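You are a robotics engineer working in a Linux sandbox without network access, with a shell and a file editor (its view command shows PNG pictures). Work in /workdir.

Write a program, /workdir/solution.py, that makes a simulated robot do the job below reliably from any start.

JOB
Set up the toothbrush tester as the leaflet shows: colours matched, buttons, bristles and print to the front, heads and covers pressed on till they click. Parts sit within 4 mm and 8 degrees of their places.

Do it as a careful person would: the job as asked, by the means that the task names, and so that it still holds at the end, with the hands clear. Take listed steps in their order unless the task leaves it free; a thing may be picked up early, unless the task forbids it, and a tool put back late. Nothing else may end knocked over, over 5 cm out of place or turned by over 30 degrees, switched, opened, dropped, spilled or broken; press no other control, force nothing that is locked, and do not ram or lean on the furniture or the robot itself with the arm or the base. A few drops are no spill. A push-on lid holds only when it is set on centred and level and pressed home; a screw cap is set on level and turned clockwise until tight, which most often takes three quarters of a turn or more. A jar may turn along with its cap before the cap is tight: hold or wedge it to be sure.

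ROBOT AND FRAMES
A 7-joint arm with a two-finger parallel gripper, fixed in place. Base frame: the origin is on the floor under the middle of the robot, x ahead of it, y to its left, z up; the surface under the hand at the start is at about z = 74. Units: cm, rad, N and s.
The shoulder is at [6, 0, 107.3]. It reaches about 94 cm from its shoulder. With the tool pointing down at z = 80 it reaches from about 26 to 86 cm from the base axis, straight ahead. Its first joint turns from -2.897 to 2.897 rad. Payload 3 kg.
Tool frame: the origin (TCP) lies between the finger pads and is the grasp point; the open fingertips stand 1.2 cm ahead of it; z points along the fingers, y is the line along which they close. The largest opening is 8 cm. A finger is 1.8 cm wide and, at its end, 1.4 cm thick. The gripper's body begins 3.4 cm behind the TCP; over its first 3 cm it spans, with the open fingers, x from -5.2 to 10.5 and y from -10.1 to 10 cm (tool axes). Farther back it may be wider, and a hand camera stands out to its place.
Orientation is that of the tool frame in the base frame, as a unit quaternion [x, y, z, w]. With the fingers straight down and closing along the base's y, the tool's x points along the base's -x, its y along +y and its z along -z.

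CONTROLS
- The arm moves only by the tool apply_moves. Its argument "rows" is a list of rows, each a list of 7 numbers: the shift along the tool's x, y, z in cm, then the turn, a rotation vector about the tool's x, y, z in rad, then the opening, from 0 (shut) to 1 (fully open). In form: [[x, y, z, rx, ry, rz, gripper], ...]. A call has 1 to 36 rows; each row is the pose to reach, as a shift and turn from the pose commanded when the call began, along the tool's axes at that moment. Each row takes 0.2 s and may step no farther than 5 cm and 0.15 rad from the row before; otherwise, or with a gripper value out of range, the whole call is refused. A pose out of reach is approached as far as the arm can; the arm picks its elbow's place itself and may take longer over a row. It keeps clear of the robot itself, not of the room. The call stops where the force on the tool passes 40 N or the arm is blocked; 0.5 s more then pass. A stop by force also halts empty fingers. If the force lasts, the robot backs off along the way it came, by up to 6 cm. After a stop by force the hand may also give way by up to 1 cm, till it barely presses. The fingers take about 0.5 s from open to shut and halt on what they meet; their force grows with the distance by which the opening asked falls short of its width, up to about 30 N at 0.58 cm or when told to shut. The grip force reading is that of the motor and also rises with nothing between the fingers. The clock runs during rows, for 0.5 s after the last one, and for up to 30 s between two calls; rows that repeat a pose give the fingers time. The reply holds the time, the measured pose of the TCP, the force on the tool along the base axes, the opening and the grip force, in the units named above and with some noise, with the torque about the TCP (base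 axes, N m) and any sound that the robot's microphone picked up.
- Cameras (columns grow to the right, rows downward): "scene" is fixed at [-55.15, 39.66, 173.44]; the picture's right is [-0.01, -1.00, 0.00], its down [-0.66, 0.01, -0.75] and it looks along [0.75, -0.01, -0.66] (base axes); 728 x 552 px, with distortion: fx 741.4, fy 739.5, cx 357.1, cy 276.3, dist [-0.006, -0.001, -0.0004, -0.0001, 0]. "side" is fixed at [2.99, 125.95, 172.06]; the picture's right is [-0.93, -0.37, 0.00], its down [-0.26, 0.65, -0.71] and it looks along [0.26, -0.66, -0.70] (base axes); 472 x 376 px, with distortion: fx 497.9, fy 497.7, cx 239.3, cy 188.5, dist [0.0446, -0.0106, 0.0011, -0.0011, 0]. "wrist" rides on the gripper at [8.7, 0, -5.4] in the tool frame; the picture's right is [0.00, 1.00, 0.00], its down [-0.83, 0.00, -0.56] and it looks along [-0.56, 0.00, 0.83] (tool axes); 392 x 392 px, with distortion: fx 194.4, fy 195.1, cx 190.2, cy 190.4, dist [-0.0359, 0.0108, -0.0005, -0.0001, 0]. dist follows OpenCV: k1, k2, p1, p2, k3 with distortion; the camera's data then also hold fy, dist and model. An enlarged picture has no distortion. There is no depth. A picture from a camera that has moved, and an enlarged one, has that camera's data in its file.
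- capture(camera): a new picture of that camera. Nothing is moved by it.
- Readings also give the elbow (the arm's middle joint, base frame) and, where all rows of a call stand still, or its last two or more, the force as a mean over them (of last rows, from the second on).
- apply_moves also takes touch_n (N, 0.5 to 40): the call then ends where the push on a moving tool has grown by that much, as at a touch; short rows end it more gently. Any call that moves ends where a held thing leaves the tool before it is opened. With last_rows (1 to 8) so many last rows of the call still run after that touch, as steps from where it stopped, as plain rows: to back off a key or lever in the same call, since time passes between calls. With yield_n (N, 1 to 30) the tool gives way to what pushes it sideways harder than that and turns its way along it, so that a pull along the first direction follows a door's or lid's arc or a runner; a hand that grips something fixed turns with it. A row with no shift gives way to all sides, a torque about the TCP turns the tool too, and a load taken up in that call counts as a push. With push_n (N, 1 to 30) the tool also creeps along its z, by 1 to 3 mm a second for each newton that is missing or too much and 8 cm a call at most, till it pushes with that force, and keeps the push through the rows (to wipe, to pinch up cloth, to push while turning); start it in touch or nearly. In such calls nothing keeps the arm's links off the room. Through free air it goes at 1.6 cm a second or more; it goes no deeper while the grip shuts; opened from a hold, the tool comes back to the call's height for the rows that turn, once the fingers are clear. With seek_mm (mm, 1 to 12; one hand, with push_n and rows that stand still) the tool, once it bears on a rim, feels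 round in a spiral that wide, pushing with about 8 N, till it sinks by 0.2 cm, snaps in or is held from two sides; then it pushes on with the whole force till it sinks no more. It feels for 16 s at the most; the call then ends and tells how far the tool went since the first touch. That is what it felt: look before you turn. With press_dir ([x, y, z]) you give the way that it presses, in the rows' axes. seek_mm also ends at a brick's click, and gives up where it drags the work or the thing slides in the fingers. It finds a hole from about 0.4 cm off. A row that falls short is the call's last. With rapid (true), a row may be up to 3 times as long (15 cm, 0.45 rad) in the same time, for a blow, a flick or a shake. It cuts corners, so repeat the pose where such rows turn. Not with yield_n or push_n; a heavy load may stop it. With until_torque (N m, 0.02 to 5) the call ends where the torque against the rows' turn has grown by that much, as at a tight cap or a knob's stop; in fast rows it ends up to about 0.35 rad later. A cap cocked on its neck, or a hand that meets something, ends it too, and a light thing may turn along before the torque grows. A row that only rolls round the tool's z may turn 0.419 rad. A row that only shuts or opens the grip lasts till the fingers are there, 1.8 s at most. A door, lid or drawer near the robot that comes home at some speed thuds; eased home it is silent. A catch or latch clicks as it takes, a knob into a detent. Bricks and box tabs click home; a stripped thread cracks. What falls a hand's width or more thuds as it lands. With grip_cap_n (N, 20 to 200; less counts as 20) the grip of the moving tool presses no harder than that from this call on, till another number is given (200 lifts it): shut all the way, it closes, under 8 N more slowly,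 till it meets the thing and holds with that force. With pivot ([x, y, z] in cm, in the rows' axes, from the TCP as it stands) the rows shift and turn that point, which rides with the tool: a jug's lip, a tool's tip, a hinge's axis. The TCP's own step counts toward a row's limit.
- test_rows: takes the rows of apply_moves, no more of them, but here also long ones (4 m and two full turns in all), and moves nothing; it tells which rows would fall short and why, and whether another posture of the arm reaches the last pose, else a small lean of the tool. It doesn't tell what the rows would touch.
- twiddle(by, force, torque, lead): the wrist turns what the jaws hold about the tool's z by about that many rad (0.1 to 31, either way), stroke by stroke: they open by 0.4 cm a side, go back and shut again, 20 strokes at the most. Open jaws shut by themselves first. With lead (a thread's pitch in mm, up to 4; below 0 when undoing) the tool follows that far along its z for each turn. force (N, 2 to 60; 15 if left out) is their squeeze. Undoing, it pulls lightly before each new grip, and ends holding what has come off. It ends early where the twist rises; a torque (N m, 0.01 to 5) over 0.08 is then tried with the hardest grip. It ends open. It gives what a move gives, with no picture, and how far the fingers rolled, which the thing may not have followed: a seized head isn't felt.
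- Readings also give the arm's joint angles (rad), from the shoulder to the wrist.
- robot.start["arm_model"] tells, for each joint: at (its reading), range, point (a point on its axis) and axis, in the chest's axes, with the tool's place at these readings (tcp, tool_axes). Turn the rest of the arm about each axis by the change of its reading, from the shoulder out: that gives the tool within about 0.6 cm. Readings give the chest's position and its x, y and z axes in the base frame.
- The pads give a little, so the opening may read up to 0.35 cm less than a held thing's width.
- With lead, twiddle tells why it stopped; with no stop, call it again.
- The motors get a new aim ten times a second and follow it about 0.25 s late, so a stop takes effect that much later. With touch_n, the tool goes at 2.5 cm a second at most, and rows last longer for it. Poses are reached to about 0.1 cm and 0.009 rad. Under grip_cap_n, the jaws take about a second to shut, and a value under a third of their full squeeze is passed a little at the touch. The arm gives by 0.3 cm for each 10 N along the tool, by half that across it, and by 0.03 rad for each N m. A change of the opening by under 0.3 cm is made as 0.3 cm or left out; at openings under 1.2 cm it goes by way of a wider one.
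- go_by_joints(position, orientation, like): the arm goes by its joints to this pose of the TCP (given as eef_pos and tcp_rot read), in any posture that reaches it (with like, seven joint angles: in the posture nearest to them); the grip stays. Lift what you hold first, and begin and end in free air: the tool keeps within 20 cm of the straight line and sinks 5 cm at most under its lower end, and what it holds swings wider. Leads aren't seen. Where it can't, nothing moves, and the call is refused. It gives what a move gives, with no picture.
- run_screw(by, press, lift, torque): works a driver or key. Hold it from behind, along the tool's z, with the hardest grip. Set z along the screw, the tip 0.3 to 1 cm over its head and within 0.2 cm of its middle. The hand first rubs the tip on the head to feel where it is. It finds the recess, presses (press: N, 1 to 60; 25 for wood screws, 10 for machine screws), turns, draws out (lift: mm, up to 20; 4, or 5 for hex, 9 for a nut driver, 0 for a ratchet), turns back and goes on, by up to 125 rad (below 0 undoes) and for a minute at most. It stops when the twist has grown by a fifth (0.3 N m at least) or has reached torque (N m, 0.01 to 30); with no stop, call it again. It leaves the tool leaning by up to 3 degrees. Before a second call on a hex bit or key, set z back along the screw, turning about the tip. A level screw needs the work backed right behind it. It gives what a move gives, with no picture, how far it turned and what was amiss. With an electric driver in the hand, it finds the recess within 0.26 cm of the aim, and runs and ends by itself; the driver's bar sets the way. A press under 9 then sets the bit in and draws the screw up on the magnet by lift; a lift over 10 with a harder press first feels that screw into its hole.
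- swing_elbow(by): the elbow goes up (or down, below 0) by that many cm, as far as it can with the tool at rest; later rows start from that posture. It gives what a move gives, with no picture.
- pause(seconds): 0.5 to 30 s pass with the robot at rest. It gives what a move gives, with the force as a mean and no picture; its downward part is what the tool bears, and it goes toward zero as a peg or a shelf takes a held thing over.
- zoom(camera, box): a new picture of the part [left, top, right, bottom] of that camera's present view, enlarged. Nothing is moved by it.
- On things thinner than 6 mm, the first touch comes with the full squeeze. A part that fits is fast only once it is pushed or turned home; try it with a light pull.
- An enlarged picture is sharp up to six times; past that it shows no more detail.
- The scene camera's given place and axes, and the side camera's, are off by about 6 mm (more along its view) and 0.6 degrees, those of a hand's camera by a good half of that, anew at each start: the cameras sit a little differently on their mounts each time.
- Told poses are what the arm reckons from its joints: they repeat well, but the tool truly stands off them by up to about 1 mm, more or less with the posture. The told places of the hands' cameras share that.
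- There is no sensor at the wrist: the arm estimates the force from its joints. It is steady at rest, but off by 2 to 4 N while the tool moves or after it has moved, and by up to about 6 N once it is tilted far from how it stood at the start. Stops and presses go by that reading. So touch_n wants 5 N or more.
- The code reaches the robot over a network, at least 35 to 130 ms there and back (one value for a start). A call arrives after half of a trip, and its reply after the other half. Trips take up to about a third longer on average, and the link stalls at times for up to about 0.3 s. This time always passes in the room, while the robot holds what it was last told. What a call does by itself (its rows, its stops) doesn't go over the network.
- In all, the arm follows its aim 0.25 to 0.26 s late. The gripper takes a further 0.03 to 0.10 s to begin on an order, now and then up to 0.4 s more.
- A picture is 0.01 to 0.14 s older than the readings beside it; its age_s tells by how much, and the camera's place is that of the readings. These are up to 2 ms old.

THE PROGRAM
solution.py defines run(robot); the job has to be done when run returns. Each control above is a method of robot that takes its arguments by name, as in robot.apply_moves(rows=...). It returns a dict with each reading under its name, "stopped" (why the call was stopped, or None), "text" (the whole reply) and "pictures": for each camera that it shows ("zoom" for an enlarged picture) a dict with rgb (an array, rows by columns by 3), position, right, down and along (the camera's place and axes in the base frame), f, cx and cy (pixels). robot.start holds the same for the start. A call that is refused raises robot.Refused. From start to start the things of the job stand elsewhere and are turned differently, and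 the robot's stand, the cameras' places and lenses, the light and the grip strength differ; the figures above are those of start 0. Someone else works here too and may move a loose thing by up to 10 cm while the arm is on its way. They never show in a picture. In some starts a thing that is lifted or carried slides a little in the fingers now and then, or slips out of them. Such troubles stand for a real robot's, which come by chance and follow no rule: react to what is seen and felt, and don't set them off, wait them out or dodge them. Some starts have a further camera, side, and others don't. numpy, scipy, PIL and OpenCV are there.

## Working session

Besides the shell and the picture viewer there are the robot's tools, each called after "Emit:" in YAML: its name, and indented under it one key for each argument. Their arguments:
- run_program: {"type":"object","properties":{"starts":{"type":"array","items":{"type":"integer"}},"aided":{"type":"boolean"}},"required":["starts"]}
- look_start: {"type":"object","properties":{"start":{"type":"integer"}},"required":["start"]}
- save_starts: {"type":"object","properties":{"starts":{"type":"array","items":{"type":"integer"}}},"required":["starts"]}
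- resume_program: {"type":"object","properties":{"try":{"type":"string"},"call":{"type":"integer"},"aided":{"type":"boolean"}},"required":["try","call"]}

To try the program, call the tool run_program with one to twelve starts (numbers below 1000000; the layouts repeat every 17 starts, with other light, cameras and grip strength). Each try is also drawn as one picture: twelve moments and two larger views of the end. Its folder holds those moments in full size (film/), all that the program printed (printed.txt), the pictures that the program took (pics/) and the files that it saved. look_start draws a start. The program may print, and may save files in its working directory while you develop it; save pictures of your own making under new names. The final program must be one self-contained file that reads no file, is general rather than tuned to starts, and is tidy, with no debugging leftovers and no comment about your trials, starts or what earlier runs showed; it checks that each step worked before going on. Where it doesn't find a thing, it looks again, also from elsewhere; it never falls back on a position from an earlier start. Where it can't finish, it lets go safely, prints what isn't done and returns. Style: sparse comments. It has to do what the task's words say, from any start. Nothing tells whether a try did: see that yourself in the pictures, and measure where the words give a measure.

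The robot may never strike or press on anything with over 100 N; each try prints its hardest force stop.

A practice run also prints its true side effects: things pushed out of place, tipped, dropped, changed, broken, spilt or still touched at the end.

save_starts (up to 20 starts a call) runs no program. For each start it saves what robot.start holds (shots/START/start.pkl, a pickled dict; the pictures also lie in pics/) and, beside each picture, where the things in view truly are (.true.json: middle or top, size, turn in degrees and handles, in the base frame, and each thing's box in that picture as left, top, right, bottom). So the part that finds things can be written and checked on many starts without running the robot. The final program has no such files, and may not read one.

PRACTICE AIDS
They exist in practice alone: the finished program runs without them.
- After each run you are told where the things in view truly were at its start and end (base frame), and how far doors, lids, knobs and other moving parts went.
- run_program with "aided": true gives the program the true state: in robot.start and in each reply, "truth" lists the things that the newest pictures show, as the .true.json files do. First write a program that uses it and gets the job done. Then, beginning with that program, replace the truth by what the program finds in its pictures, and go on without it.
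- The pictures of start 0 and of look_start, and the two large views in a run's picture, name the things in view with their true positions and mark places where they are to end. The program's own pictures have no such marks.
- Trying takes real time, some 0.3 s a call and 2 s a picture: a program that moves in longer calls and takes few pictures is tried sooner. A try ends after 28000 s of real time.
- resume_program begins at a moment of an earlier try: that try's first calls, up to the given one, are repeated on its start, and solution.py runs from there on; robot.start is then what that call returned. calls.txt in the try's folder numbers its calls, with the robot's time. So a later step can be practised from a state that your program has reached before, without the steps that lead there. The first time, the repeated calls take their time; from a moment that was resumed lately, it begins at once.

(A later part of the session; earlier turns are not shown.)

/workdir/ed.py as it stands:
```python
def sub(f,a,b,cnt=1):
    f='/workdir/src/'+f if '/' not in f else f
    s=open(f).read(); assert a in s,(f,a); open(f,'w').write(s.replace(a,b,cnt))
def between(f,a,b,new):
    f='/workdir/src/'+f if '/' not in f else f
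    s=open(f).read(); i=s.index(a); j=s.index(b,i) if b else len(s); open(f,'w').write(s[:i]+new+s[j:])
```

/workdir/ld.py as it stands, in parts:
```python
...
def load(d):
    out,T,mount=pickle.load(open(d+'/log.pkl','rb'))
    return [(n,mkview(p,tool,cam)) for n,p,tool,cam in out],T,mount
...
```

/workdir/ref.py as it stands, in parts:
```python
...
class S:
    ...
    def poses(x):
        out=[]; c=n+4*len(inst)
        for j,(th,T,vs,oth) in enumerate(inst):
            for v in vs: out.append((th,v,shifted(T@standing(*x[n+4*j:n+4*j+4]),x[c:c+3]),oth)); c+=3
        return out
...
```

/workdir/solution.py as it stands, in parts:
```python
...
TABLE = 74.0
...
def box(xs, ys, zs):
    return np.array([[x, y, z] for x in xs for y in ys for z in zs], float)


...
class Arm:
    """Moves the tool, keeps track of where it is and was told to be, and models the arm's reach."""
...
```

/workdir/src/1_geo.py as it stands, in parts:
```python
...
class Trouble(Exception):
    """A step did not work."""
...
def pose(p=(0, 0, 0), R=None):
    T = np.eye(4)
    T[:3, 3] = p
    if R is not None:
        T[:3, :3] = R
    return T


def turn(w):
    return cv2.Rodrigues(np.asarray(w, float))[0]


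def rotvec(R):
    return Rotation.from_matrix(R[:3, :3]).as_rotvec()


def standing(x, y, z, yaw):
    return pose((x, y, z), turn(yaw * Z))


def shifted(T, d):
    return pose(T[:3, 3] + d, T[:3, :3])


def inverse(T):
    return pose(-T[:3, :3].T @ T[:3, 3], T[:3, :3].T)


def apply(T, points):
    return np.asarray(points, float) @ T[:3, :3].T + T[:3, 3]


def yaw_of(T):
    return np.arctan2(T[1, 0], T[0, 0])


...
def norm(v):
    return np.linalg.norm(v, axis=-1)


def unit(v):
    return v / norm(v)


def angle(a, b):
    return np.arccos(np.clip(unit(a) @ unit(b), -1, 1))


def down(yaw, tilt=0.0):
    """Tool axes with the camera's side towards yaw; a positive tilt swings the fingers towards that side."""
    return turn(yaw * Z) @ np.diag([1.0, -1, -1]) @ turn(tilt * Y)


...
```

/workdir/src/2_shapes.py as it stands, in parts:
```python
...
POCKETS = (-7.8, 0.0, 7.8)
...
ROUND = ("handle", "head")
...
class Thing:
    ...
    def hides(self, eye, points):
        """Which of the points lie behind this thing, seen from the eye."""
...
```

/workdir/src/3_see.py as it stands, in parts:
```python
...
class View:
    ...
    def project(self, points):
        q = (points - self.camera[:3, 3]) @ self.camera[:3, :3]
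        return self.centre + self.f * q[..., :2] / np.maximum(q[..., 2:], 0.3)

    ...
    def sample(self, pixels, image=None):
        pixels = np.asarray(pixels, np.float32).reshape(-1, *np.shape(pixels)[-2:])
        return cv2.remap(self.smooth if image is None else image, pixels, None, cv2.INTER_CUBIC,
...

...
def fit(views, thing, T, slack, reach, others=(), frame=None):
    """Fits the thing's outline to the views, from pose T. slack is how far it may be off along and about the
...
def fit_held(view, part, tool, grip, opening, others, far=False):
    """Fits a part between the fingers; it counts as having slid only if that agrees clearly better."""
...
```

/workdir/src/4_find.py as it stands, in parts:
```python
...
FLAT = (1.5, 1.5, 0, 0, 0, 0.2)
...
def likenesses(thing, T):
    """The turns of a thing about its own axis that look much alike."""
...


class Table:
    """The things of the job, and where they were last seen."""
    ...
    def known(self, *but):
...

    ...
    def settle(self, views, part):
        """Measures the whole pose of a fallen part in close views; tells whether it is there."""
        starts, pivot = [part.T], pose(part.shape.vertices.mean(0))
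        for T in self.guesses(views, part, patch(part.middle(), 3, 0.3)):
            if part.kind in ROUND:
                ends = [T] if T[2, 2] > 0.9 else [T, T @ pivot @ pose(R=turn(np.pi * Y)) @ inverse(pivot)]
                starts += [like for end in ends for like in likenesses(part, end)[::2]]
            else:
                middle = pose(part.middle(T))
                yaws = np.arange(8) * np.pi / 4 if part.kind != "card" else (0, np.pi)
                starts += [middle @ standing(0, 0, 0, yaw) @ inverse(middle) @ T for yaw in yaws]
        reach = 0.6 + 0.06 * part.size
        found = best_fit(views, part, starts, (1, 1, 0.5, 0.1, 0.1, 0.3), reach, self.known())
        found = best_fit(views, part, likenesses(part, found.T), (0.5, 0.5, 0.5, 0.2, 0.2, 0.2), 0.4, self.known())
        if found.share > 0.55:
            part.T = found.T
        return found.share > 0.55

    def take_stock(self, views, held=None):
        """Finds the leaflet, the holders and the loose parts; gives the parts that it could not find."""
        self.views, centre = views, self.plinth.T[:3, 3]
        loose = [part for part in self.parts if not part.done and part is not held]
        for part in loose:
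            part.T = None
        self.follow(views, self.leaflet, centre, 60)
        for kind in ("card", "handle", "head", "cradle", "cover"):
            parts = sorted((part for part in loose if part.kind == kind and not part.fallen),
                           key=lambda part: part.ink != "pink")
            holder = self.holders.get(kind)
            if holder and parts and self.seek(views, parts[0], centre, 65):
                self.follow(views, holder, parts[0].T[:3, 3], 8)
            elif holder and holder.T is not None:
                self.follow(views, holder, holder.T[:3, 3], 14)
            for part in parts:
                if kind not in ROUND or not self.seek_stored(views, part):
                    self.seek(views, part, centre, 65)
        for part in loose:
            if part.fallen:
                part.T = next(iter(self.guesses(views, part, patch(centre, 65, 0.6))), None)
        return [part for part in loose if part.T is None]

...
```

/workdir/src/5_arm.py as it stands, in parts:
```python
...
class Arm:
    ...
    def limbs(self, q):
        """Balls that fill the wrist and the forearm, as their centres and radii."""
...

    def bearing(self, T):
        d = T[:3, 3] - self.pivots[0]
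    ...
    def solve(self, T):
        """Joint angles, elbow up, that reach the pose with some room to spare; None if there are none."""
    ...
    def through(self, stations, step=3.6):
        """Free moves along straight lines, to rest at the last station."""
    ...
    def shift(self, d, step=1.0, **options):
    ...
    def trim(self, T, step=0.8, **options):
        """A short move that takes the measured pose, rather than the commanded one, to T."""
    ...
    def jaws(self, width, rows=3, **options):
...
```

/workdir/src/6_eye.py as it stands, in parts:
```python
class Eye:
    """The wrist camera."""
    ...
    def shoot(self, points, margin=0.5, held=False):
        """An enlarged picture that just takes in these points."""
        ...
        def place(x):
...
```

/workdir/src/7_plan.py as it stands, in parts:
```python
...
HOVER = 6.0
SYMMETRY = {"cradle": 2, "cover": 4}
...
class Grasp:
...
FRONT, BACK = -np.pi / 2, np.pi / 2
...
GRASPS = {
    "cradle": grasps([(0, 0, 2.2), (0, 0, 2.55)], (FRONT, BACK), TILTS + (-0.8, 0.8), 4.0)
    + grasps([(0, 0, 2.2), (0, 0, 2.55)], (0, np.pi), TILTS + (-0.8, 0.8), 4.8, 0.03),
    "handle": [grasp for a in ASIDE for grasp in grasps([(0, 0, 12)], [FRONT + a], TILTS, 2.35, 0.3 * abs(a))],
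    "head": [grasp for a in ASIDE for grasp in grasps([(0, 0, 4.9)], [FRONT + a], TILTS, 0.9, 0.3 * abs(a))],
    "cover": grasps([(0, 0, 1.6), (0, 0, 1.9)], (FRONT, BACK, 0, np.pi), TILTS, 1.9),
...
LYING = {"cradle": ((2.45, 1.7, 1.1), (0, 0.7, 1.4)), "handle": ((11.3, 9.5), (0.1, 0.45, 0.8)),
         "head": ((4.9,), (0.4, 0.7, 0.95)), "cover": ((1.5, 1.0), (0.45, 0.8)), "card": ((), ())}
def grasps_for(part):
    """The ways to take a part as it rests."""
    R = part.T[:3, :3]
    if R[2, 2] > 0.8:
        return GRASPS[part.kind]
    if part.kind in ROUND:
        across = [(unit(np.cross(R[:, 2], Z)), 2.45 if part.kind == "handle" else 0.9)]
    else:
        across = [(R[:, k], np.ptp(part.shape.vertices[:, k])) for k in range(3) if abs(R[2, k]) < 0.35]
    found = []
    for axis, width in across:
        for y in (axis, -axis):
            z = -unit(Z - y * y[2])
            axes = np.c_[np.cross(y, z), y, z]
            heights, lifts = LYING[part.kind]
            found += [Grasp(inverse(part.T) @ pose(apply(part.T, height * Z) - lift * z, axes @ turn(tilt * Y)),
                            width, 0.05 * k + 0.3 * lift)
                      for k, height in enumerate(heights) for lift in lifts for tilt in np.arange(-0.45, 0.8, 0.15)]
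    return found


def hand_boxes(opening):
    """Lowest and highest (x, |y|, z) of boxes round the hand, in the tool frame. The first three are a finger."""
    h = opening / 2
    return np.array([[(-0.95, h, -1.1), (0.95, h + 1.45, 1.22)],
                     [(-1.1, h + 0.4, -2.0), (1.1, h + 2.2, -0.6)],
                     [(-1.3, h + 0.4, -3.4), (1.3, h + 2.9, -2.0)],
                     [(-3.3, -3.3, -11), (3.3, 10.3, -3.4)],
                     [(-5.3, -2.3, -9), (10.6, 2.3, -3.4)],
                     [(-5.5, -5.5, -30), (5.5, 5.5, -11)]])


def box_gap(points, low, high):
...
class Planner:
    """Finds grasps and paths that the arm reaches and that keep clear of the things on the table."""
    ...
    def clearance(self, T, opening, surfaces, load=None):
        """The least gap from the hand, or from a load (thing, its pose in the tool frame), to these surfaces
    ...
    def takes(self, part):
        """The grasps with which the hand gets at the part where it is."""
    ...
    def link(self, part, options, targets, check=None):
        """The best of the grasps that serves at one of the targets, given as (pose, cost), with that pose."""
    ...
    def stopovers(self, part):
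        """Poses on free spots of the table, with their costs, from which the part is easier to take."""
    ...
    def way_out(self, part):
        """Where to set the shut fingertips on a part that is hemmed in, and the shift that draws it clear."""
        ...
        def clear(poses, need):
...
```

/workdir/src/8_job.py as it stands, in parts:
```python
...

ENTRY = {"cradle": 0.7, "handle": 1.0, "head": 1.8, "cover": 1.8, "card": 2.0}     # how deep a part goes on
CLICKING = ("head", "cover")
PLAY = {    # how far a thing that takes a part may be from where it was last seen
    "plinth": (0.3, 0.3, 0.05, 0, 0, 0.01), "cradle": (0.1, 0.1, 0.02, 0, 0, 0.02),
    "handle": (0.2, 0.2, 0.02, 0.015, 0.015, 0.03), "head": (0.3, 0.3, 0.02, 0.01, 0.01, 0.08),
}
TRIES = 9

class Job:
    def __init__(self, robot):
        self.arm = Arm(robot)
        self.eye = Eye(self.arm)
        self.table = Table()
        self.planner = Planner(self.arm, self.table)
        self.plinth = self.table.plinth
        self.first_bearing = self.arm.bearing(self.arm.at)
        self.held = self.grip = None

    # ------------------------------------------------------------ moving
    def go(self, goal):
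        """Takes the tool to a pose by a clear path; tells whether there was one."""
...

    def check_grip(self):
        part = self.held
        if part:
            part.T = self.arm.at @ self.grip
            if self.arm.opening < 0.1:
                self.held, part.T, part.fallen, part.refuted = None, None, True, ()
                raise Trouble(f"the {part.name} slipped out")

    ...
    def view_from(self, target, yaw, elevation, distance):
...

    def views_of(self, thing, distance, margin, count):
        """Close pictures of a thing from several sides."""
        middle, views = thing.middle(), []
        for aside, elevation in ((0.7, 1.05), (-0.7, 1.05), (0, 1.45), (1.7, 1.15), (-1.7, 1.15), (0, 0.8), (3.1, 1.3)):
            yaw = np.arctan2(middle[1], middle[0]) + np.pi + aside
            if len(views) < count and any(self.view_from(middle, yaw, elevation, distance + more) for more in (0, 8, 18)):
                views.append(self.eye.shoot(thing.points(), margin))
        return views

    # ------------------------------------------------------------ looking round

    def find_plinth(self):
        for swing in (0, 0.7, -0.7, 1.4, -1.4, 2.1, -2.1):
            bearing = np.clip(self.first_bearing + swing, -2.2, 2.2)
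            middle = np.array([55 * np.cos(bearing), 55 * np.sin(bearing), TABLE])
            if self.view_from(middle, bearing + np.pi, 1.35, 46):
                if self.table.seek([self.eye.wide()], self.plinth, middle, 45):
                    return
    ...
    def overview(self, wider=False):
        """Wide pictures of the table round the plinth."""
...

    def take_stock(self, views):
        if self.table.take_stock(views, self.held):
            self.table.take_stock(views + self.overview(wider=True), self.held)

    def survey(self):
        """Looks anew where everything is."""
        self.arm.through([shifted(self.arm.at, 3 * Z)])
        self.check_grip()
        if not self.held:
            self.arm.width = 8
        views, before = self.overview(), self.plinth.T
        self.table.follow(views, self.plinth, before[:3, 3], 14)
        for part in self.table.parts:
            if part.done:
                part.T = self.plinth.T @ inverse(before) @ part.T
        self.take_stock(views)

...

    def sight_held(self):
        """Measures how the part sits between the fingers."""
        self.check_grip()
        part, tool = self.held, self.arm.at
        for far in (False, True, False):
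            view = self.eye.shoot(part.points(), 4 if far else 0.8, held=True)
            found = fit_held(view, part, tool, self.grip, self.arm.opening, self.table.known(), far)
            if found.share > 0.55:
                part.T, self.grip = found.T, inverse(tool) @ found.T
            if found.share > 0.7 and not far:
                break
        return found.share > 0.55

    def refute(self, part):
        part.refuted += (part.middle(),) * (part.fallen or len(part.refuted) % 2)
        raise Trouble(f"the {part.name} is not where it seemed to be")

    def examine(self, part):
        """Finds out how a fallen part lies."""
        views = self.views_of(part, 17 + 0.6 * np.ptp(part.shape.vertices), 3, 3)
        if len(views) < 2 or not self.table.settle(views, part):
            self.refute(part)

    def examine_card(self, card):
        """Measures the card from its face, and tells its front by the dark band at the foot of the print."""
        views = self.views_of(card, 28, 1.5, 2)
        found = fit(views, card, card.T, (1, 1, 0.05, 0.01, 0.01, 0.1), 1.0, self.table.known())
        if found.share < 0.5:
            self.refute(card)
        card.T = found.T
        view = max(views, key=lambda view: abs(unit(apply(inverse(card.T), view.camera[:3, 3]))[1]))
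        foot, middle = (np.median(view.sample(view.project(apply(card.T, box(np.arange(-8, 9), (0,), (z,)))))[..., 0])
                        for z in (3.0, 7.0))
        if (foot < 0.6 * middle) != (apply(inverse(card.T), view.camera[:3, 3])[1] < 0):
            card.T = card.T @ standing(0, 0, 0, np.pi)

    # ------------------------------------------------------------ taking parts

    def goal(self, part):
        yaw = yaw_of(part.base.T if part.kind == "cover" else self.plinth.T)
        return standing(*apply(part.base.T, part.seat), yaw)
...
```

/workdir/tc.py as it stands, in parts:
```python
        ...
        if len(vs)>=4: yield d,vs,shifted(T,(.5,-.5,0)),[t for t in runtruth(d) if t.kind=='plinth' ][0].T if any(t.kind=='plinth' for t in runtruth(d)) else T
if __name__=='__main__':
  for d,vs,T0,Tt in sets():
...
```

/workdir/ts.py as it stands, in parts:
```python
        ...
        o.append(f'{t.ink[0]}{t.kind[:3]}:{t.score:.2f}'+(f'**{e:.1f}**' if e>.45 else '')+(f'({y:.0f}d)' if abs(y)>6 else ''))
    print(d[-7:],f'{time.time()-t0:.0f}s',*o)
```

```bash
cd /workdir; python - <<'E'
from ed import *
between('7_plan.py','    if part.kind in ROUND:\n        across','def hand_boxes','''    heights, lifts = LYING[part.kind]
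    size = np.ptp(part.shape.vertices, axis=0)
    if part.kind in ROUND:
        across = [(unit(np.cross(R[:, 2], Z)), 2.45 if part.kind == "handle" else 0.9, heights)]
    else:
        across = [(R[:, k], size[k], heights if k < 2 else (size[k] / 2,)) for k in range(3) if abs(R[2, k]) < 0.35]
    found = []
    for axis, width, heights in across:
        for y in (axis, -axis):
            z = -unit(Z - y * y[2])
            axes = np.c_[np.cross(y, z), y, z]
            found += [Grasp(inverse(part.T) @ pose(apply(part.T, height * Z) - lift * z, axes @ turn(tilt * Y)),
                            width, 0.05 * k + 0.3 * lift)
                      for k, height in enumerate(heights) for lift in lifts for tilt in np.arange(-0.45, 0.8, 0.15)]
    return found


''')
sub('8_job.py','"card": 2.0}','"card": 1.8}')
sub('8_job.py','''        self.held = self.grip = None
''','''        self.held = self.grip = None        # the part in the hand, and its pose in the tool frame
        self.attempts = 0                   # to mount it with this grip
''')
sub('8_job.py','''    def check_grip(self):''','''    def reach(self, goal, what):
        if not self.go(goal):
            raise Trouble(f"there is no way to {what}")

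    def check_grip(self):''')
between('8_job.py','    def views_of(','    # ------------------------------------------------------------ looking round','''    def views_of(self, thing, margin, count):
        """Close pictures of a thing from several sides."""
        middle, distance, views = thing.middle(), 16 + 0.6 * thing.size, []
        for aside, elevation in ((0.7, 1.05), (-0.7, 1.05), (0, 1.45), (1.7, 1.15), (-1.7, 1.15), (0, 0.8), (3.1, 1.3)):
            yaw = np.arctan2(middle[1], middle[0]) + np.pi + aside
            if len(views) < count and any(self.view_from(middle, yaw, elevation, distance + d) for d in (0, 8, 18)):
                views.append(self.eye.shoot(thing.points(), margin))
        if len(views) < 2:
            raise Trouble(f"the camera does not get at the {thing.name}")
        return views

''')
between('8_job.py','    def take_stock(','    def survey(','''    def take_stock(self, views):
        if self.table.take_stock(views, self.held):
            for part in self.table.take_stock(views + self.overview(wider=True), self.held):
                part.fallen, part.refuted = not part.fallen, ()

''')
between('8_job.py','    def sight_held(',None,'''    def sight_held(self):
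        """Measures how the part sits between the fingers; tells whether that is sure."""
        self.check_grip()
        part, tool = self.held, self.arm.at
        card = part.kind == "card"
        for far in (False, True, False):
            view = self.eye.shoot(part.points(), 4 if far else 0.8, held=True)
            found = fit_held(view, part, tool, self.grip, self.arm.opening, self.table.known(), far)
            if found.share > 0.55:
                part.T, self.grip = found.T, inverse(tool) @ found.T
            if found.share > 0.7 and not far or card:
                break
        return found.share > (0.9 if card else 0.55)

    def examine(self, part):
        """Measures the whole pose of a part from several sides."""
        views = self.views_of(part, 3, 3 if part.fallen or part.kind != "card" else 2)
        found = fit(views, part, part.T, (1, 1, 0.2, 0.02, 0.02, 0.1), 1.0, self.table.known())
        if part.kind == "card" and found.share > 0.7:
            part.T = found.T
        elif not self.table.settle(views, part):
            part.refuted += (part.middle(),)
            raise Trouble(f"the {part.name} is not where it seemed to be")
        if part.kind == "card":
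            self.table.tell_front(views, part)

    # ------------------------------------------------------------ taking parts

    def goal(self, part):
        yaw = yaw_of(part.base.T if part.kind == "cover" else self.plinth.T)
        return standing(*apply(part.base.T, part.seat), yaw)

    def goals(self, part):
        count = SYMMETRY.get(part.kind, 1)
        return [(self.goal(part) @ standing(0, 0, 0, 2 * np.pi * k / count), 0.0) for k in range(count)]

    def second_grasp(self, card, grasp, T):
        """A grasp of the same corner that serves for mounting the card, and to which the hand can turn at T."""
        surfaces = self.planner.surfaces(card)
        options = [other for other in GRASPS["card"]
                   if other.T[:3, 1] @ grasp.T[:3, 1] > 0 and other.T[0, 3] * grasp.T[0, 3] > 0]
        options = [other for other in options if self.planner.link(card, [other], self.goals(card))]
        return self.planner.link(card, options, [(T, 0)])

    def route(self, part, options, direct=True):
        """Chooses a grasp and where to bring the part with it: to its place, or else to a stopover."""
        check = (lambda grasp, T: self.second_grasp(part, grasp, T)) if part.kind == "card" else None
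        return (direct and self.planner.link(part, options, self.goals(part))
                or self.planner.link(part, options, self.planner.stopovers(part), check))

    def approach(self, part):
        """Brings the open hand over the part and gives the grasp."""
        examined = part.fallen or part.kind == "card"
        if examined:
            self.examine(part)
        for _ in range(5):
            choice = self.route(part, self.planner.takes(part))
            if choice:
                grasp, believed = choice[0], part.T
                self.arm.width = min(grasp.width + grasp.play, 8)
                if not self.go(shifted(part.T @ grasp.T, HOVER * Z)):
                    part.shunned += (grasp.T,)
                    continue
                starts = None if examined else likenesses(part, part.T)
                if self.sight(part, (0.3, 0.3, 0, 0, 0, 0.03) if examined else FLAT, 0.6, starts):
                    change = inverse(believed) @ part.T
                    if norm(change[:3, 3]) < 0.6 and norm(rotvec(change)) < 0.2:
                        return grasp
                    continue
                part.shunned += (grasp.T,)
            elif examined:
                self.drag(part)
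            self.examine(part)
            examined = True
        raise Trouble(f"the hand does not get at the {part.name}")

    def drag(self, part):
        """Draws a part into the open with the shut fingertips on its top."""
        arm, choice = self.arm, self.planner.way_out(part)
        if choice is None:
            raise Trouble(f"the {part.name} is hemmed in")
        tool, way = choice
        arm.jaws(0)
        self.reach(shifted(tool, HOVER * Z), f"the {part.name}")
        arm.trim(shifted(tool, Z))
        arm.shift(-1.5 * Z, 0.15, touch_n=6)
        arm.shift(way, 0.3, push_n=6)
        arm.shift(HOVER * Z, 0.5)
        part.T, part.fallen = shifted(part.T, 0.7 * way), True

    def take(self, part):
        arm = self.arm
        if part.T is None:
            raise Trouble(f"the {part.name} was not found")
        grasp = self.approach(part)
        tool = part.T @ grasp.T
        arm.trim(shifted(tool, (HOVER - 0.5) * Z))
        there = arm.trim(tool, 0.5, touch_n=9)
        if there:
            arm.jaws(0, 5)
        if not there or arm.opening < 0.1 or abs(arm.opening - grasp.width) > 0.55:
            part.shunned += (grasp.T,)
            arm.jaws(grasp.width + grasp.play)
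            arm.shift(HOVER * Z)
            raise Trouble(f"the fingers did not get round the {part.name}")
        self.held, self.grip, self.attempts, part.refuted = part, inverse(grasp.T), 0, ()
        arm.shift(HOVER * Z, 0.8)

    def deliver(self, part):
        """Mounts the held part, or takes it anew where the grip does not serve for that."""
        sure = self.sight_held() or self.attempts == 1
        choice = self.route(part, [Grasp(inverse(self.grip), self.arm.opening)], sure and self.attempts < 3)
        self.attempts += 1
        if choice is None:
            raise Trouble(f"there is no way to bring the {part.name} to its place")
        grasp, target = choice
        if norm(target[:3, 3] - self.goal(part)[:3, 3]) > 0.01:
            self.set_down(part, target)
            if part.kind == "card":
                self.regrip(part, target)
            else:
                self.let_go()
        elif part.kind == "card":
            self.mount_card(part)
        else:
            self.mount(part, inverse(self.goal(part)) @ target)

    def set_down(self, part, T):
        """Lowers the held part onto the table."""
        arm = self.arm
        self.reach(shifted(T, HOVER * Z) @ inverse(self.grip), f"set the {part.name} down")
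        self.sight_held()
        arm.trim(shifted(T, 2 * Z) @ inverse(self.grip), 0.5, touch_n=9)
        arm.trim(shifted(T, -1.0 * Z) @ inverse(self.grip), 0.15, touch_n=7)
        self.check_grip()
        part.fallen = True

    def regrip(self, card, T):
        """Turns the loosened fingers on the standing card to a grasp that serves for mounting."""
        arm = self.arm
        grasp, _ = self.second_grasp(card, Grasp(inverse(self.grip), 0.3), T)
        arm.jaws(0.9, 6)
        arm.trim(T @ grasp.T, 0.5)
        arm.jaws(0, 5)
        self.grip, self.attempts = inverse(grasp.T), 1
        arm.shift(HOVER * Z, 0.8)

    def put_aside(self):
        """Frees the hand."""
        part = self.held
        choice = self.planner.link(part, [Grasp(inverse(self.grip), self.arm.opening)], self.planner.stopovers(part))
        if choice is None:
            raise Trouble(f"there is no room to set the {part.name} down")
        self.set_down(part, choice[1])
        self.let_go()

    # ------------------------------------------------------------ mounting parts

    def aim(self, part):
        self.sight_held()
        base = part.base
        if not self.sight(base, PLAY[base.kind], 0.5):
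            if base is not self.plinth:
                self.confirm(base)
            raise Trouble(f"the {base.name} was not seen where it was")

    def short_of(self, part):
        return (self.arm.at @ self.grip)[2, 3] - self.goal(part)[2, 3]

    def feel(self):
        """Lets the tool feel round for the opening under the part."""
        way = [float(v) for v in -self.arm.aim[2, :3]]
        self.arm.follow([self.arm.aim] * 3, push_n=10, seek_mm=4, press_dir=way)
        self.check_grip()

    def push(self, limit, home):
        """Pushes down in small steps, up to a force; tells whether the part went home."""
        for _ in range(14):
            if home() or self.arm.force[2] > limit:
                break
            self.arm.shift(-0.2 * Z, 0.07)
        return home()

    def clicked(self):
        return any("snap" in sound or "click" in sound for sound in self.arm.sounds)

    def mount(self, part, twist):
        arm, entry, clicks = self.arm, ENTRY[part.kind], part.kind in CLICKING

        def tool(rise):
            return shifted(self.goal(part) @ twist, rise * Z) @ inverse(self.grip)

        def entered():
            return self.short_of(part) < (1.1 if clicks else 0.3)

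        self.reach(tool(HOVER), f"bring the {part.name}")
        self.aim(part)
        for attempt in range(4):
            arm.trim(tool(entry + 1.2))
            self.aim(part)
            arm.trim(tool(entry + 0.35), 0.4)
            arm.sounds.clear()
            if arm.trim(tool(-0.4), 0.12, touch_n=11) or not entered():
                self.sight_held()
            if not entered() and (attempt or not clicks):
                self.feel()
            if entered():
                break
            arm.shift((entry + 1.2 - self.short_of(part)) * Z, 0.3)
        else:
            self.attempts += 1
            raise Trouble(f"the {part.name} did not go on")
        home = self.push(33, self.clicked) if clicks else self.push(14, lambda: self.short_of(part) < 0.2)
        self.let_go()
        part.T = self.goal(part)
        if clicks and not home:
            self.press_top(part)
        self.confirm(part)

    def press_top(self, part):
        """Presses a head or cover home with the shut fingertips."""
        arm = self.arm
        top = apply(part.T, part.shape.vertices[:, 2].max() * Z) + 1.2 * Z
        arm.jaws(0)
        self.reach(pose(top + 3 * Z, down(yaw_of(self.plinth.T) + FRONT)), f"press on the {part.name}")
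        arm.shift(-3.3 * Z, 0.15, touch_n=8)
        self.push(35, self.clicked)
        arm.shift(HOVER * Z, 0.8)
        if not self.clicked():
            print(f"no click was heard from the {part.name}")

    def mount_card(self, card):
        """Dips the corner under the hand into the slot, draws it to the slot's end and swings the rest in."""
        arm, depth, lean, inset = self.arm, ENTRY["card"], 0.13, 1.2
        side = np.sign(inverse(self.grip)[0, 3])

        def tool(lean, inset, dip):
            mouth = pose(((10 - inset) * side, 0, depth), turn(lean * side * Y))
            return self.goal(card) @ mouth @ pose((-10 * side, 0, -dip)) @ inverse(self.grip)

        def dipped():
            return apply(self.goal(card), depth * Z)[2] - apply(arm.at @ self.grip, 10 * side * X)[2]

        self.reach(tool(lean, inset, -HOVER), "bring the card")
        self.aim(card)
        for _ in range(3):
            arm.trim(tool(lean, inset, -1.5), 0.4, touch_n=9)
            self.aim(card)
            arm.trim(tool(lean, inset, 0.9), 0.1, touch_n=6)
            if dipped() < 0.6:
                self.feel()
            if dipped() > 0.6:
                break
        else:
            arm.shift(HOVER * Z, 0.4)
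            self.attempts += 2
            raise Trouble("the card did not find the slot")
        across = self.goal(card)[:3, 1]
        beside = (arm.at[:3, 3] - tool(lean, inset, 0.9)[:3, 3]) @ across * across
        for T in [tool(lean, inset, 0.9)] + [tool(share * lean, -0.25, 0.9) for share in (1, 0.6, 0.3, 0)]:
            arm.trim(shifted(T, beside), 0.15)
        arm.trim(shifted(tool(0, -0.1, depth + 0.3), beside), 0.12, touch_n=7)
        self.check_grip()
        self.let_go()
        self.confirm(card)

    def seated(self, part):
        goal = self.goal(part)
        middle = part.shape.vertices[:, 2].max() / 2 * Z
        return norm(apply(part.T, middle) - apply(goal, middle)) < 0.38 and norm(rotvec(inverse(goal) @ part.T)) < 0.13

    def confirm(self, part):
        """Checks in pictures that the part sits in its place."""
        part.T, part.done = self.goal(part), False
        seen = part.kind != "card" and self.sight(part, (0.3, 0.3, 0.1, 0.01, 0.01, 0.05), 0.4) and self.seated(part)
        if not seen:
            part.T = self.goal(part)
            found = fit(self.views_of(part, 1, 3), part, part.T, (0.5, 0.5, 0.5, 0.05, 0.05, 0.1), 0.8, self.table.known())
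            seen, part.T = found.share > 0.5, found.T
        part.done = seen and self.seated(part)
        part.fallen = not part.done
        if not seen:
            raise Trouble(f"the {part.name} does not sit in its place")

    # ------------------------------------------------------------ the whole

    def attempt(self, step, *arguments):
        """Runs a step; tells whether it got through."""
        try:
            step(*arguments)
        except (Trouble, self.arm.robot.Refused) as trouble:
            print(trouble)
            return False
        return True

    def due(self):
        """The next part in the leaflet's order that can still be mounted."""
        return next((part for part in self.table.parts
                     if not part.done and part.tries < TRIES and (part.base is self.plinth or part.base.done)), None)

    def advance(self, part):
        part.tries += 1
        if self.held and self.held is not part:
            self.put_aside()
        if not self.held:
            self.take(part)
        self.deliver(part)

    def work(self):
        if any(self.attempt(self.prepare) for _ in range(3)):
            while part := self.due():
                if not self.attempt(self.advance, part):
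                    self.attempt(self.survey)
        if self.held:
            self.attempt(self.put_aside)
        left = [part.name for part in self.table.parts if not part.done]
        print("not done: " + ", ".join(left) if left else "the tester is set up")


def run(robot):
    Job(robot).work()
''')
sub('4_find.py','''    def take_stock(''','''    def tell_front(self, views, card):
        """Turns the card's pose so that the dark band at the foot of its print is in front."""
        view = max(views, key=lambda view: abs(unit(apply(inverse(card.T), view.camera[:3, 3]))[1]))
        reds = []
        for z in (3.0, 7.0):
            points = apply(card.T, box(np.arange(-9, 9.1, 0.5), (0,), (z,)))
            free = ~np.any([other.hides(view.camera[:3, 3], points) for other in self.known(card)], 0)
            reds.append(np.median(view.sample(view.project(points[free if free.any() else ~free]))[..., 0]))
        if (reds[0] < 0.6 * reds[1]) != (apply(inverse(card.T), view.camera[:3, 3])[1] < 0):
            card.T = card.T @ standing(0, 0, 0, np.pi)

    def take_stock(''')
sub('8_job.py','TRIES = 9','TRIES = 10')
E
cat > tp.py <<'E'
# offline planner test with perfect perception
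from ld import *
import ld,sys,time,io,contextlib
L=pickle.load(open('layouts.pkl','rb'))
class Fake(Job):
    def __init__(s,n,verbose=False):
        st=pickle.load(open(f'shots/{n}/start.pkl','rb'))
        class R:
            start=st; Refused=KeyboardInterrupt
        s.arm=a=Arm(R); s.eye=Eye.__new__(Eye); s.eye.arm=a; s.eye.shoot=lambda *x,**k:None; s.eye.wide=lambda *x:None
        s.table=t=Table(); s.planner=Planner(a,t); s.plinth=t.plinth; s.held=s.grip=None; s.attempts=0; s.log=[]; s.first_bearing=a.bearing(a.at)
        pool=list(L[n])
        for th in [t.plinth,t.leaflet,*t.holders.values(),*t.parts]:
            x=[p for p in pool if p[:2]==(th.kind,th.ink)][0]; pool=[p for p in pool if p is not x]; th.T=x[2].copy()
        for k in range(3):
            c,h,e,o=t.parts[k:12:3]; c.base,c.seat=t.plinth,(POCKETS[k],-1.2,2.3); h.base,h.seat=c,(0,0,2.2); e.base,e.seat=h,(0,0,13.); o.base,o.seat=e,(0,-.3,5.1)
        t.parts[-1].base,t.parts[-1].seat=t.plinth,(0,4.6,1.2)
        first=[(x,x.T) for x in t.known()]
        def bare(p):
            q=apply(inverse(t.plinth.T),p); ok=(q[:,1]>-19)&(abs(q[:,0])<55)&(q[:,1]<30)
            for x in t.known():
                if x is not s.held and x.kind not in SYMMETRY: ok&=~x.hides(np.r_[x.middle()[:2],300],p*(1,1,0)+73.9*Z)
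            return ok
        t.bare=bare
        def follow(poses,**o):
            for T in poses[::2]+poses[-1:]:
                if a.solve(T) is None: s.log.append('UNREACH'); break
            a.at=poses[-1].copy(); a.aim=a.at.copy(); a.opening=max(a.width,s.want); return True
        a.follow=follow; s.want=0
    def approach(s,p):
        g=Job.approach(s,p); s.want=g.width; s.log.append(f'{p.ink[0]}{p.kind[:3]}'+(f'[{g.T[0,3]:.0f},{angle(g.T[:3,2],-Z):.2f}{"" if g.cost<2 else "!"}]' if p.kind=='card' else '')+('n' if g.play<1 else '')); return g
    def let_go(s): s.want=0; Job.let_go(s)
    def sight(s,*a): return True
    def sight_held(s): s.check_grip(); return True
    def examine(s,p): s.views_of(p,3,3)
    def clicked(s): return True
    def survey(s): s.log.append('SURVEY'); s.arm.through([shifted(s.arm.at,3*Z)]); n=len(s.overview()); s.log+=['FEWVIEWS']*(n<5)
    def prepare(s): s.arm.through([shifted(s.arm.at,max(0,TABLE+40-s.arm.at[2,3])*Z)]); n=len(s.overview()); s.log+=['FEWVIEWS']*(n<5)
    def set_down(s,p,T): s.log.append('DOWN%s'%apply(inverse(s.plinth.T),T[:3,3])[:2].round()); Job.set_down(s,p,T); p.T=T; s.last=T
    def put(s): pass
    def regrip(s,c,T): Job.regrip(s,c,T); g=inverse(s.grip); s.log.append(f'RE[{g[0,3]:.0f},{angle(g[:3,2],-Z):.2f}]')
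    def drag(s,p): s.log.append('DRAG'); s.want=0; Job.drag(s,p)
    def confirm(s,p):
        p.T=s.goal(p); p.done=True
        if p.kind=='card': s.views_of(p,1,3)
if __name__=='__main__':
    for n in map(int,sys.argv[1:]) if sys.argv[1:] else range(17):
        t0=time.time(); j=Fake(n); o=io.StringIO()
        with contextlib.redirect_stdout(o): j.work()
        print(n,f'{time.time()-t0:.0f}s',*[x for x in j.log if len(x)!=4 or x.isupper()],'|',o.getvalue().strip().replace('\n','; ')[:200],flush=True)
E
export OMP_NUM_THREADS=1 OPENBLAS_NUM_THREADS=1; (python tp.py 0 1 2 3 4 5 6 7 8 > /tmp/a.txt 2>&1 & python tp.py 9 10 11 12 13 14 15 16 > /tmp/b.txt 2>&1; wait); cat /tmp/a.txt /tmp/b.txt
```

```text
0 21s scar[9,0.00] DOWN[-27.   9.] RE[9,0.85] | the tester is set up
1 26s scar[9,0.00] DOWN[-24. -12.] RE[9,0.85] | the tester is set up
2 18s UNREACH UNREACH UNREACH scar[9,0.00] DOWN[-24.   9.] RE[9,0.85] | the tester is set up
3 17s scar[9,0.85] | the tester is set up
4 17s scar[9,0.85] | the tester is set up
5 22s scar[9,0.00] DOWN[-36. -12.] RE[9,0.85] | the tester is set up
6 23s scar[9,0.00] DOWN[-24. -12.] RE[9,0.85] | the tester is set up
7 23s scar[9,0.00] DOWN[-24. -12.] RE[9,0.85] | the tester is set up
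8 29s SURVEY SURVEY SURVEY SURVEY SURVEY SURVEY SURVEY SURVEY SURVEY SURVEY scar[9,0.00] | the camera does not get at the cradle; the camera does not get at the cradle; the camera does not get at the cradle; the camera does not get at the cradle; the camera does not get at the cradle; the c
9 21s scar[9,0.00] DOWN[ 36. -12.] RE[9,0.85] | the tester is set up
10 18s FEWVIEWS scar[9,0.85] | the tester is set up
11 60s DRAG SURVEY DRAG SURVEY DRAG SURVEY DRAG SURVEY DRAG SURVEY DRAG SURVEY DRAG SURVEY DRAG SURVEY DRAG SURVEY DRAG SURVEY scar[9,0.00] DOWN[-27. -12.] RE[9,0.85] | the black cover is hemmed in; the black cover is hemmed in; the black cover is hemmed in; the black cover is hemmed in; the black cover is hemmed in; the black cover is hemmed in; the black cover is h
12 49s DRAG SURVEY DRAG SURVEY DRAG SURVEY DRAG SURVEY DRAG SURVEY DRAG SURVEY DRAG SURVEY DRAG SURVEY DRAG SURVEY DRAG SURVEY scar[9,0.00] DOWN[-36.  12.] RE[9,0.85] | the black cover is hemmed in; the black cover is hemmed in; the black cover is hemmed in; the black cover is hemmed in; the black cover is hemmed in; the black cover is hemmed in; the black cover is h
13 34s DRAG SURVEY DRAG SURVEY DRAG SURVEY DRAG SURVEY DRAG SURVEY DRAG SURVEY DRAG SURVEY DRAG SURVEY DRAG SURVEY DRAG SURVEY | the card is hemmed in; the card is hemmed in; the card is hemmed in; the card is hemmed in; the card is hemmed in; the card is hemmed in; the card is hemmed in; the card is hemmed in; the card is hemm
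14 19s scar[9,0.00] DOWN[-39.  -9.] RE[9,0.85] UNREACH | the tester is set up
15 40s DRAG SURVEY DRAG SURVEY DRAG SURVEY DRAG SURVEY DRAG SURVEY DRAG SURVEY DRAG SURVEY DRAG SURVEY DRAG SURVEY DRAG SURVEY scar[9,0.00] DOWN[  6. -15.] RE[9,0.85] | the cradle is hemmed in; the cradle is hemmed in; the cradle is hemmed in; the cradle is hemmed in; the cradle is hemmed in; the cradle is hemmed in; the cradle is hemmed in; the cradle is hemmed in; 
16 25s DOWN[-21. -12.] scar[-9,0.00!] DOWN[-21. -12.] RE[-9,0.85] | the tester is set up
```

```bash
cd /workdir; cat > t.py <<'E'
from tp import *
def why(j,part,T,g):
    P=j.planner; S=P.surfaces(part); tool=T@g.T; out=[]
    c=min(P.clearance(shifted(tool,r*Z),g.width+g.play,S) for r in (0,1.5,3.5,6))
    for r in (0,6):
        q=j.arm.solve(shifted(tool,r*Z))
        if q is None: out.append('noIK'); continue
        ce,ra=j.arm.limbs(q); d=np.minimum(ce[:,2]-TABLE,cdist(ce,S).min(1))-ra; out.append('%.1f@%d'%(d.min(),d.argmin()))
    return '%.1f '%c+','.join(out)
def upto(j,part):
    for p in j.table.parts:
        if p is part: break
        p.T=j.goal(p); p.done=True
for n,idx in ((8,None),(15,None),(11,11),(12,11),(16,None)):
    j=Fake(n)
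    for i in ([idx] if idx else range(12)):
        j=Fake(n); p=j.table.parts[i]; upto(j,p); tk=j.planner.takes(p)
        if j.planner.link(p,tk,j.goals(p)): continue
        print(n,p.name,p.T[:2,3],apply(inverse(j.plinth.T),p.T[:3,3])[:2],len(tk))
        print('   ',' | '.join(why(j,p,p.T,g) for g in GRASPS[p.kind][:20]))
for n in (13,0,3):
    j=Fake(n); p=j.table.parts[-1]; upto(j,p); print(n)
    for g in GRASPS['card']: print('  ',g.T[0,3],'%.2f'%angle(g.T[:3,2],-Z),g.cost,why(j,p,p.T,g),' goal ',why(j,p,j.goal(p),g))
E
python t.py
```

```text
8 cradle [33.3 83.9] [-30.83   21.355] 0
    1.3 noIK,noIK | 1.1 noIK,noIK | 0.0 noIK,noIK | 0.1 noIK,noIK | -2.1 noIK,noIK | -3.0 noIK,noIK | -3.2 noIK,noIK | -1.5 noIK,noIK | -2.3 noIK,noIK | -0.6 noIK,noIK | -2.3 noIK,noIK | 1.0 noIK,noIK | -3.2 noIK,noIK | 0.8 noIK,noIK | 1.6 noIK,noIK | 1.4 noIK,noIK | 0.1 noIK,noIK | 0.5 noIK,noIK | -1.9 noIK,noIK | -2.7 noIK,noIK
15 cradle [38.4 69.6] [-22.062   9.899] 0
    -1.7 1.7@0,7.6@0 | -2.4 1.4@1,6.9@0 | -1.8 noIK,7.5@2 | -3.3 1.5@1,6.6@0 | -1.7 noIK,noIK | -3.3 2.6@1,6.9@0 | -1.2 noIK,noIK | -1.7 noIK,noIK | -1.8 noIK,noIK | -2.4 noIK,noIK | -1.7 noIK,noIK | -3.3 1.5@1,6.6@0 | -3.0 noIK,noIK | -3.3 2.6@1,6.9@0 | -1.7 2.1@0,8.0@0 | -2.5 1.7@1,7.3@0 | -1.7 noIK,7.8@2 | -3.3 1.8@1,6.9@0 | -1.7 noIK,noIK | -3.2 2.9@1,7.1@0
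15 pink cover [70.6 17.6] [37.477 -4.101] 0
    -0.1 10.3@2,13.7@2 | -0.1 11.3@2,14.8@2 | -1.2 7.7@2,11.7@2 | -0.5 11.0@2,15.3@2 | -3.6 4.0@2,8.7@2 | -1.2 noIK,noIK | -2.0 noIK,noIK | -0.5 noIK,noIK | -3.6 noIK,noIK | -0.1 noIK,noIK | -1.4 10.3@2,13.7@2 | -2.0 8.4@2,13.2@2 | -0.9 12.1@2,12.5@2 | -2.6 7.0@2,12.4@2 | -0.7 9.3@2,14.6@2 | -1.4 10.3@2,13.7@2 | -0.9 12.1@2,12.5@2 | -2.0 8.4@2,13.2@2 | -1.2 9.3@2,14.6@2 | -2.6 7.0@2,12.4@2
11 black cover [50.8 26.8] [16.971 -1.697] 0
    -0.2 0.4@2,1.5@2 | -2.3 7.0@2,7.1@2 | 0.5 -4.3@2,0.2@2 | -3.2 8.3@2,11.1@0 | 0.2 -0.6@2,2.4@2 | -0.2 0.4@2,1.4@2 | 0.5 -4.3@2,0.2@2 | -2.3 7.0@2,7.1@2 | -0.5 -0.5@2,2.4@2 | -3.2 8.3@2,11.1@0 | 0.7 0.4@2,1.5@2 | 0.5 -3.0@2,0.9@2 | -2.0 0.7@1,1.5@1 | -0.5 2.1@2,4.4@2 | -2.4 -2.5@0,-0.9@1 | 0.5 0.4@2,1.4@2 | -2.0 noIK,noIK | 0.5 -3.0@2,0.9@2 | -2.4 noIK,noIK | 0.4 2.1@2,4.4@2
12 black cover [52.4 22.3] [16.263 -3.677] 0
    0.0 1.6@2,2.5@2 | 0.3 -1.3@2,1.5@2 | -1.4 -0.8@2,0.6@2 | -0.5 1.4@1,3.0@2 | -2.9 -5.2@1,-1.5@1 | 0.0 noIK,noIK | -1.4 noIK,noIK | 0.3 9.2@2,9.1@2 | -2.9 -5.2@1,-1.5@1 | 0.3 noIK,noIK | 0.1 1.6@2,2.5@2 | 0.2 -3.1@2,1.0@2 | -1.2 7.6@0,7.3@1 | -1.0 0.9@2,3.9@2 | -2.0 5.0@0,6.7@0 | 0.1 1.6@2,2.5@2 | -1.2 7.6@0,7.3@1 | 0.5 -3.1@2,1.0@2 | -2.0 noIK,noIK | -0.5 0.9@2,3.9@2
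16 cradle [21.7 56.8] [-29.84  -11.031] 9
    1.3 14.0@0,17.0@0 | 1.1 13.4@2,18.7@0 | 0.6 10.3@0,14.2@0 | 0.1 9.6@2,16.7@2 | -2.8 6.2@0,11.1@0 | -3.0 noIK,noIK | -4.8 1.9@0,7.6@0 | -1.8 14.0@0,17.0@0 | -2.2 10.3@0,14.2@0 | -0.3 13.4@2,18.7@0 | -2.8 6.2@0,11.1@0 | 1.0 9.6@2,16.7@2 | -4.8 1.9@0,7.6@0 | 0.8 noIK,17.6@0 | 1.6 14.2@0,17.2@0 | 1.4 13.7@2,18.9@0 | 0.7 10.5@0,14.5@0 | 0.5 10.0@2,17.1@2 | -2.7 6.5@0,11.5@0 | -2.7 noIK,noIK
13
   -9.0 0.00 0.0 8.2 noIK,noIK  goal  -3.0 4.5@0,10.4@0
   -9.0 0.30 0.0 7.1 noIK,noIK  goal  -1.4 5.0@0,10.8@0
   -9.0 0.60 0.0 6.2 noIK,noIK  goal  -0.3 noIK,noIK
   -9.0 0.85 0.0 5.2 noIK,noIK  goal  0.7 noIK,noIK
   -9.0 0.95 0.0 4.5 noIK,noIK  goal  1.1 noIK,noIK
   -9.0 1.05 0.0 2.7 noIK,noIK  goal  1.6 noIK,noIK
   -9.0 1.20 0.0 0.3 noIK,noIK  goal  2.0 noIK,noIK
   -9.0 0.00 2.5 8.2 noIK,noIK  goal  -3.1 4.5@0,10.4@0
   -9.0 0.30 2.5 7.1 noIK,noIK  goal  -1.4 5.0@0,10.8@0
   -9.0 0.60 2.5 6.2 noIK,noIK  goal  -0.3 6.5@0,11.4@0
   -9.0 0.85 2.5 5.2 noIK,noIK  goal  0.7 8.4@0,12.2@0
   -9.0 0.95 2.5 4.5 noIK,noIK  goal  1.1 9.2@0,12.5@0
   -9.0 1.05 2.5 2.7 noIK,noIK  goal  1.6 10.2@0,12.9@0
   -9.0 1.20 2.5 0.3 noIK,noIK  goal  2.0 11.6@0,13.5@0
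   9.0 0.00 0.0 9.9 13.1@3,noIK  goal  -3.1 4.3@2,10.2@2
   9.0 0.30 0.0 9.7 noIK,noIK  goal  -1.4 5.0@0,10.8@0
   9.0 0.60 0.0 9.6 noIK,noIK  goal  -0.3 6.4@0,11.5@0
   9.0 0.85 0.0 7.7 noIK,noIK  goal  0.7 8.2@1,12.2@0
   9.0 0.95 0.0 6.8 noIK,noIK  goal  1.1 9.0@1,12.5@0
   9.0 1.05 0.0 5.9 noIK,noIK  goal  1.6 9.9@1,12.9@0
   9.0 1.20 0.0 4.8 noIK,noIK  goal  2.0 11.4@1,13.5@0
   9.0 0.00 2.5 9.9 13.1@3,noIK  goal  -3.1 4.3@2,10.2@2
   9.0 0.30 2.5 9.7 noIK,noIK  goal  -1.4 5.0@0,10.8@0
   9.0 0.60 2.5 9.6 noIK,noIK  goal  -0.3 6.4@0,11.5@0
   9.0 0.85 2.5 9.6 noIK,noIK  goal  0.7 8.2@1,12.2@0
   9.0 0.95 2.5 9.2 noIK,noIK  goal  1.1 9.0@1,12.5@0
   9.0 1.05 2.5 8.6 noIK,noIK  goal  1.6 9.9@1,12.9@0
   9.0 1.20 2.5 7.6 noIK,noIK  goal  2.0 11.4@1,13.5@0
0
   -9.0 0.00 0.0 7.4 5.4@2,10.8@2  goal  -3.0 4.4@0,10.4@0
   -9.0 0.30 0.0 4.7 1.3@2,6.9@2  goal  -1.4 noIK,noIK
   -9.0 0.60 0.0 2.6 -1.2@2,4.0@2  goal  -0.3 noIK,noIK
   -9.0 0.85 0.0 2.0 noIK,noIK  goal  0.7 noIK,noIK
   -9.0 0.95 0.0 1.4 noIK,noIK  goal  1.1 noIK,noIK
   -9.0 1.05 0.0 1.4 noIK,noIK  goal  1.6 noIK,noIK
   -9.0 1.20 0.0 1.3 noIK,noIK  goal  2.0 noIK,noIK
   -9.0 0.00 2.5 7.4 5.4@2,10.8@2  goal  -3.0 4.4@0,10.4@0
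   -9.0 0.30 2.5 4.7 1.3@2,6.9@2  goal  -1.4 5.0@0,10.9@0
   -9.0 0.60 2.5 2.6 -1.2@2,4.0@2  goal  -0.3 6.3@0,11.5@1
   -9.0 0.85 2.5 2.0 -3.1@2,1.3@2  goal  0.7 8.2@0,12.2@1
   -9.0 0.95 2.5 1.4 -4.3@2,0.1@2  goal  1.1 9.1@0,12.6@1
   -9.0 1.05 2.5 1.4 -5.3@2,-1.1@2  goal  1.6 10.0@0,13.0@1
   -9.0 1.20 2.5 1.3 -5.6@2,-3.2@2  goal  2.0 11.5@0,13.6@1
   9.0 0.00 0.0 9.9 15.9@2,19.1@2  goal  -3.0 4.4@2,10.3@2
   9.0 0.30 0.0 9.7 20.4@5,23.6@5  goal  -1.4 5.0@0,10.8@0
   9.0 0.60 0.0 9.6 noIK,noIK  goal  -0.3 6.4@0,11.5@0
   9.0 0.85 0.0 7.7 noIK,noIK  goal  0.7 8.2@0,12.3@0
   9.0 0.95 0.0 6.8 noIK,noIK  goal  1.1 9.1@0,12.6@0
   9.0 1.05 0.0 5.9 noIK,noIK  goal  1.6 10.0@0,13.0@0
   9.0 1.20 0.0 4.8 noIK,noIK  goal  2.0 11.5@0,13.6@0
   9.0 0.00 2.5 9.9 15.9@2,19.1@2  goal  -3.0 4.4@2,10.3@2
   9.0 0.30 2.5 9.7 20.4@5,23.6@5  goal  -1.4 5.0@0,10.8@0
   9.0 0.60 2.5 9.6 noIK,noIK  goal  -0.3 6.4@0,11.5@0
   9.0 0.85 2.5 9.6 noIK,noIK  goal  0.7 8.2@0,12.3@0
   9.0 0.95 2.5 9.2 noIK,noIK  goal  1.1 9.1@0,12.6@0
   9.0 1.05 2.5 8.6 noIK,noIK  goal  1.6 10.0@0,13.0@0
   9.0 1.20 2.5 7.6 noIK,noIK  goal  2.0 11.5@0,13.6@0
3
   -9.0 0.00 0.0 0.3 3.4@2,9.4@2  goal  -3.0 4.5@0,10.4@0
   -9.0 0.30 0.0 -1.0 2.2@2,6.8@2  goal  -1.4 noIK,noIK
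   -9.0 0.60 0.0 -2.6 noIK,6.7@2  goal  -0.3 noIK,noIK
   -9.0 0.85 0.0 -4.5 noIK,noIK  goal  0.7 noIK,noIK
   -9.0 0.95 0.0 -4.5 noIK,noIK  goal  1.1 noIK,noIK
   -9.0 1.05 0.0 -5.2 noIK,noIK  goal  1.6 noIK,noIK
   -9.0 1.20 0.0 -5.2 noIK,noIK  goal  2.0 noIK,noIK
   -9.0 0.00 2.5 5.5 3.4@2,9.4@2  goal  -3.1 4.5@0,10.4@0
   -9.0 0.30 2.5 1.8 2.2@2,6.9@2  goal  -1.4 5.1@0,10.9@1
   -9.0 0.60 2.5 -2.6 3.2@1,6.7@2  goal  -0.3 6.4@0,11.5@1
   -9.0 0.85 2.5 -4.5 2.0@1,6.3@1  goal  0.7 8.2@0,12.2@1
   -9.0 0.95 2.5 -4.5 1.0@0,5.7@1  goal  1.1 9.0@0,12.6@1
   -9.0 1.05 2.5 -5.2 0.1@0,5.1@1  goal  1.6 10.0@0,12.9@1
   -9.0 1.20 2.5 -5.2 -0.8@0,4.1@1  goal  2.0 11.4@0,13.5@1
   9.0 0.00 0.0 9.9 14.0@2,17.5@2  goal  -3.1 4.5@0,10.4@0
   9.0 0.30 0.0 9.7 21.3@2,24.4@2  goal  -1.4 5.0@0,10.8@0
   9.0 0.60 0.0 9.6 23.9@5,26.8@5  goal  -0.3 6.4@0,11.5@0
   9.0 0.85 0.0 7.7 22.6@7,24.3@7  goal  0.7 8.2@0,12.3@0
   9.0 0.95 0.0 6.8 noIK,noIK  goal  1.1 9.1@0,12.7@0
   9.0 1.05 0.0 5.9 noIK,noIK  goal  1.6 10.0@0,13.1@0
   9.0 1.20 0.0 4.8 noIK,noIK  goal  2.0 11.5@0,13.7@0
   9.0 0.00 2.5 9.9 14.0@2,17.5@2  goal  -3.1 4.5@0,10.4@0
   9.0 0.30 2.5 9.7 21.3@2,24.4@2  goal  -1.4 5.0@0,10.8@0
   9.0 0.60 2.5 9.6 23.8@5,26.8@5  goal  -0.3 6.4@0,11.5@0
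   9.0 0.85 2.5 9.6 22.6@7,24.3@7  goal  0.7 8.2@0,12.3@0
   9.0 0.95 2.5 9.2 noIK,noIK  goal  1.1 9.1@0,12.7@0
   9.0 1.05 2.5 8.6 noIK,noIK  goal  1.6 10.0@0,13.1@0
   9.0 1.20 2.5 7.6 noIK,noIK  goal  2.0 11.5@0,13.7@0
```

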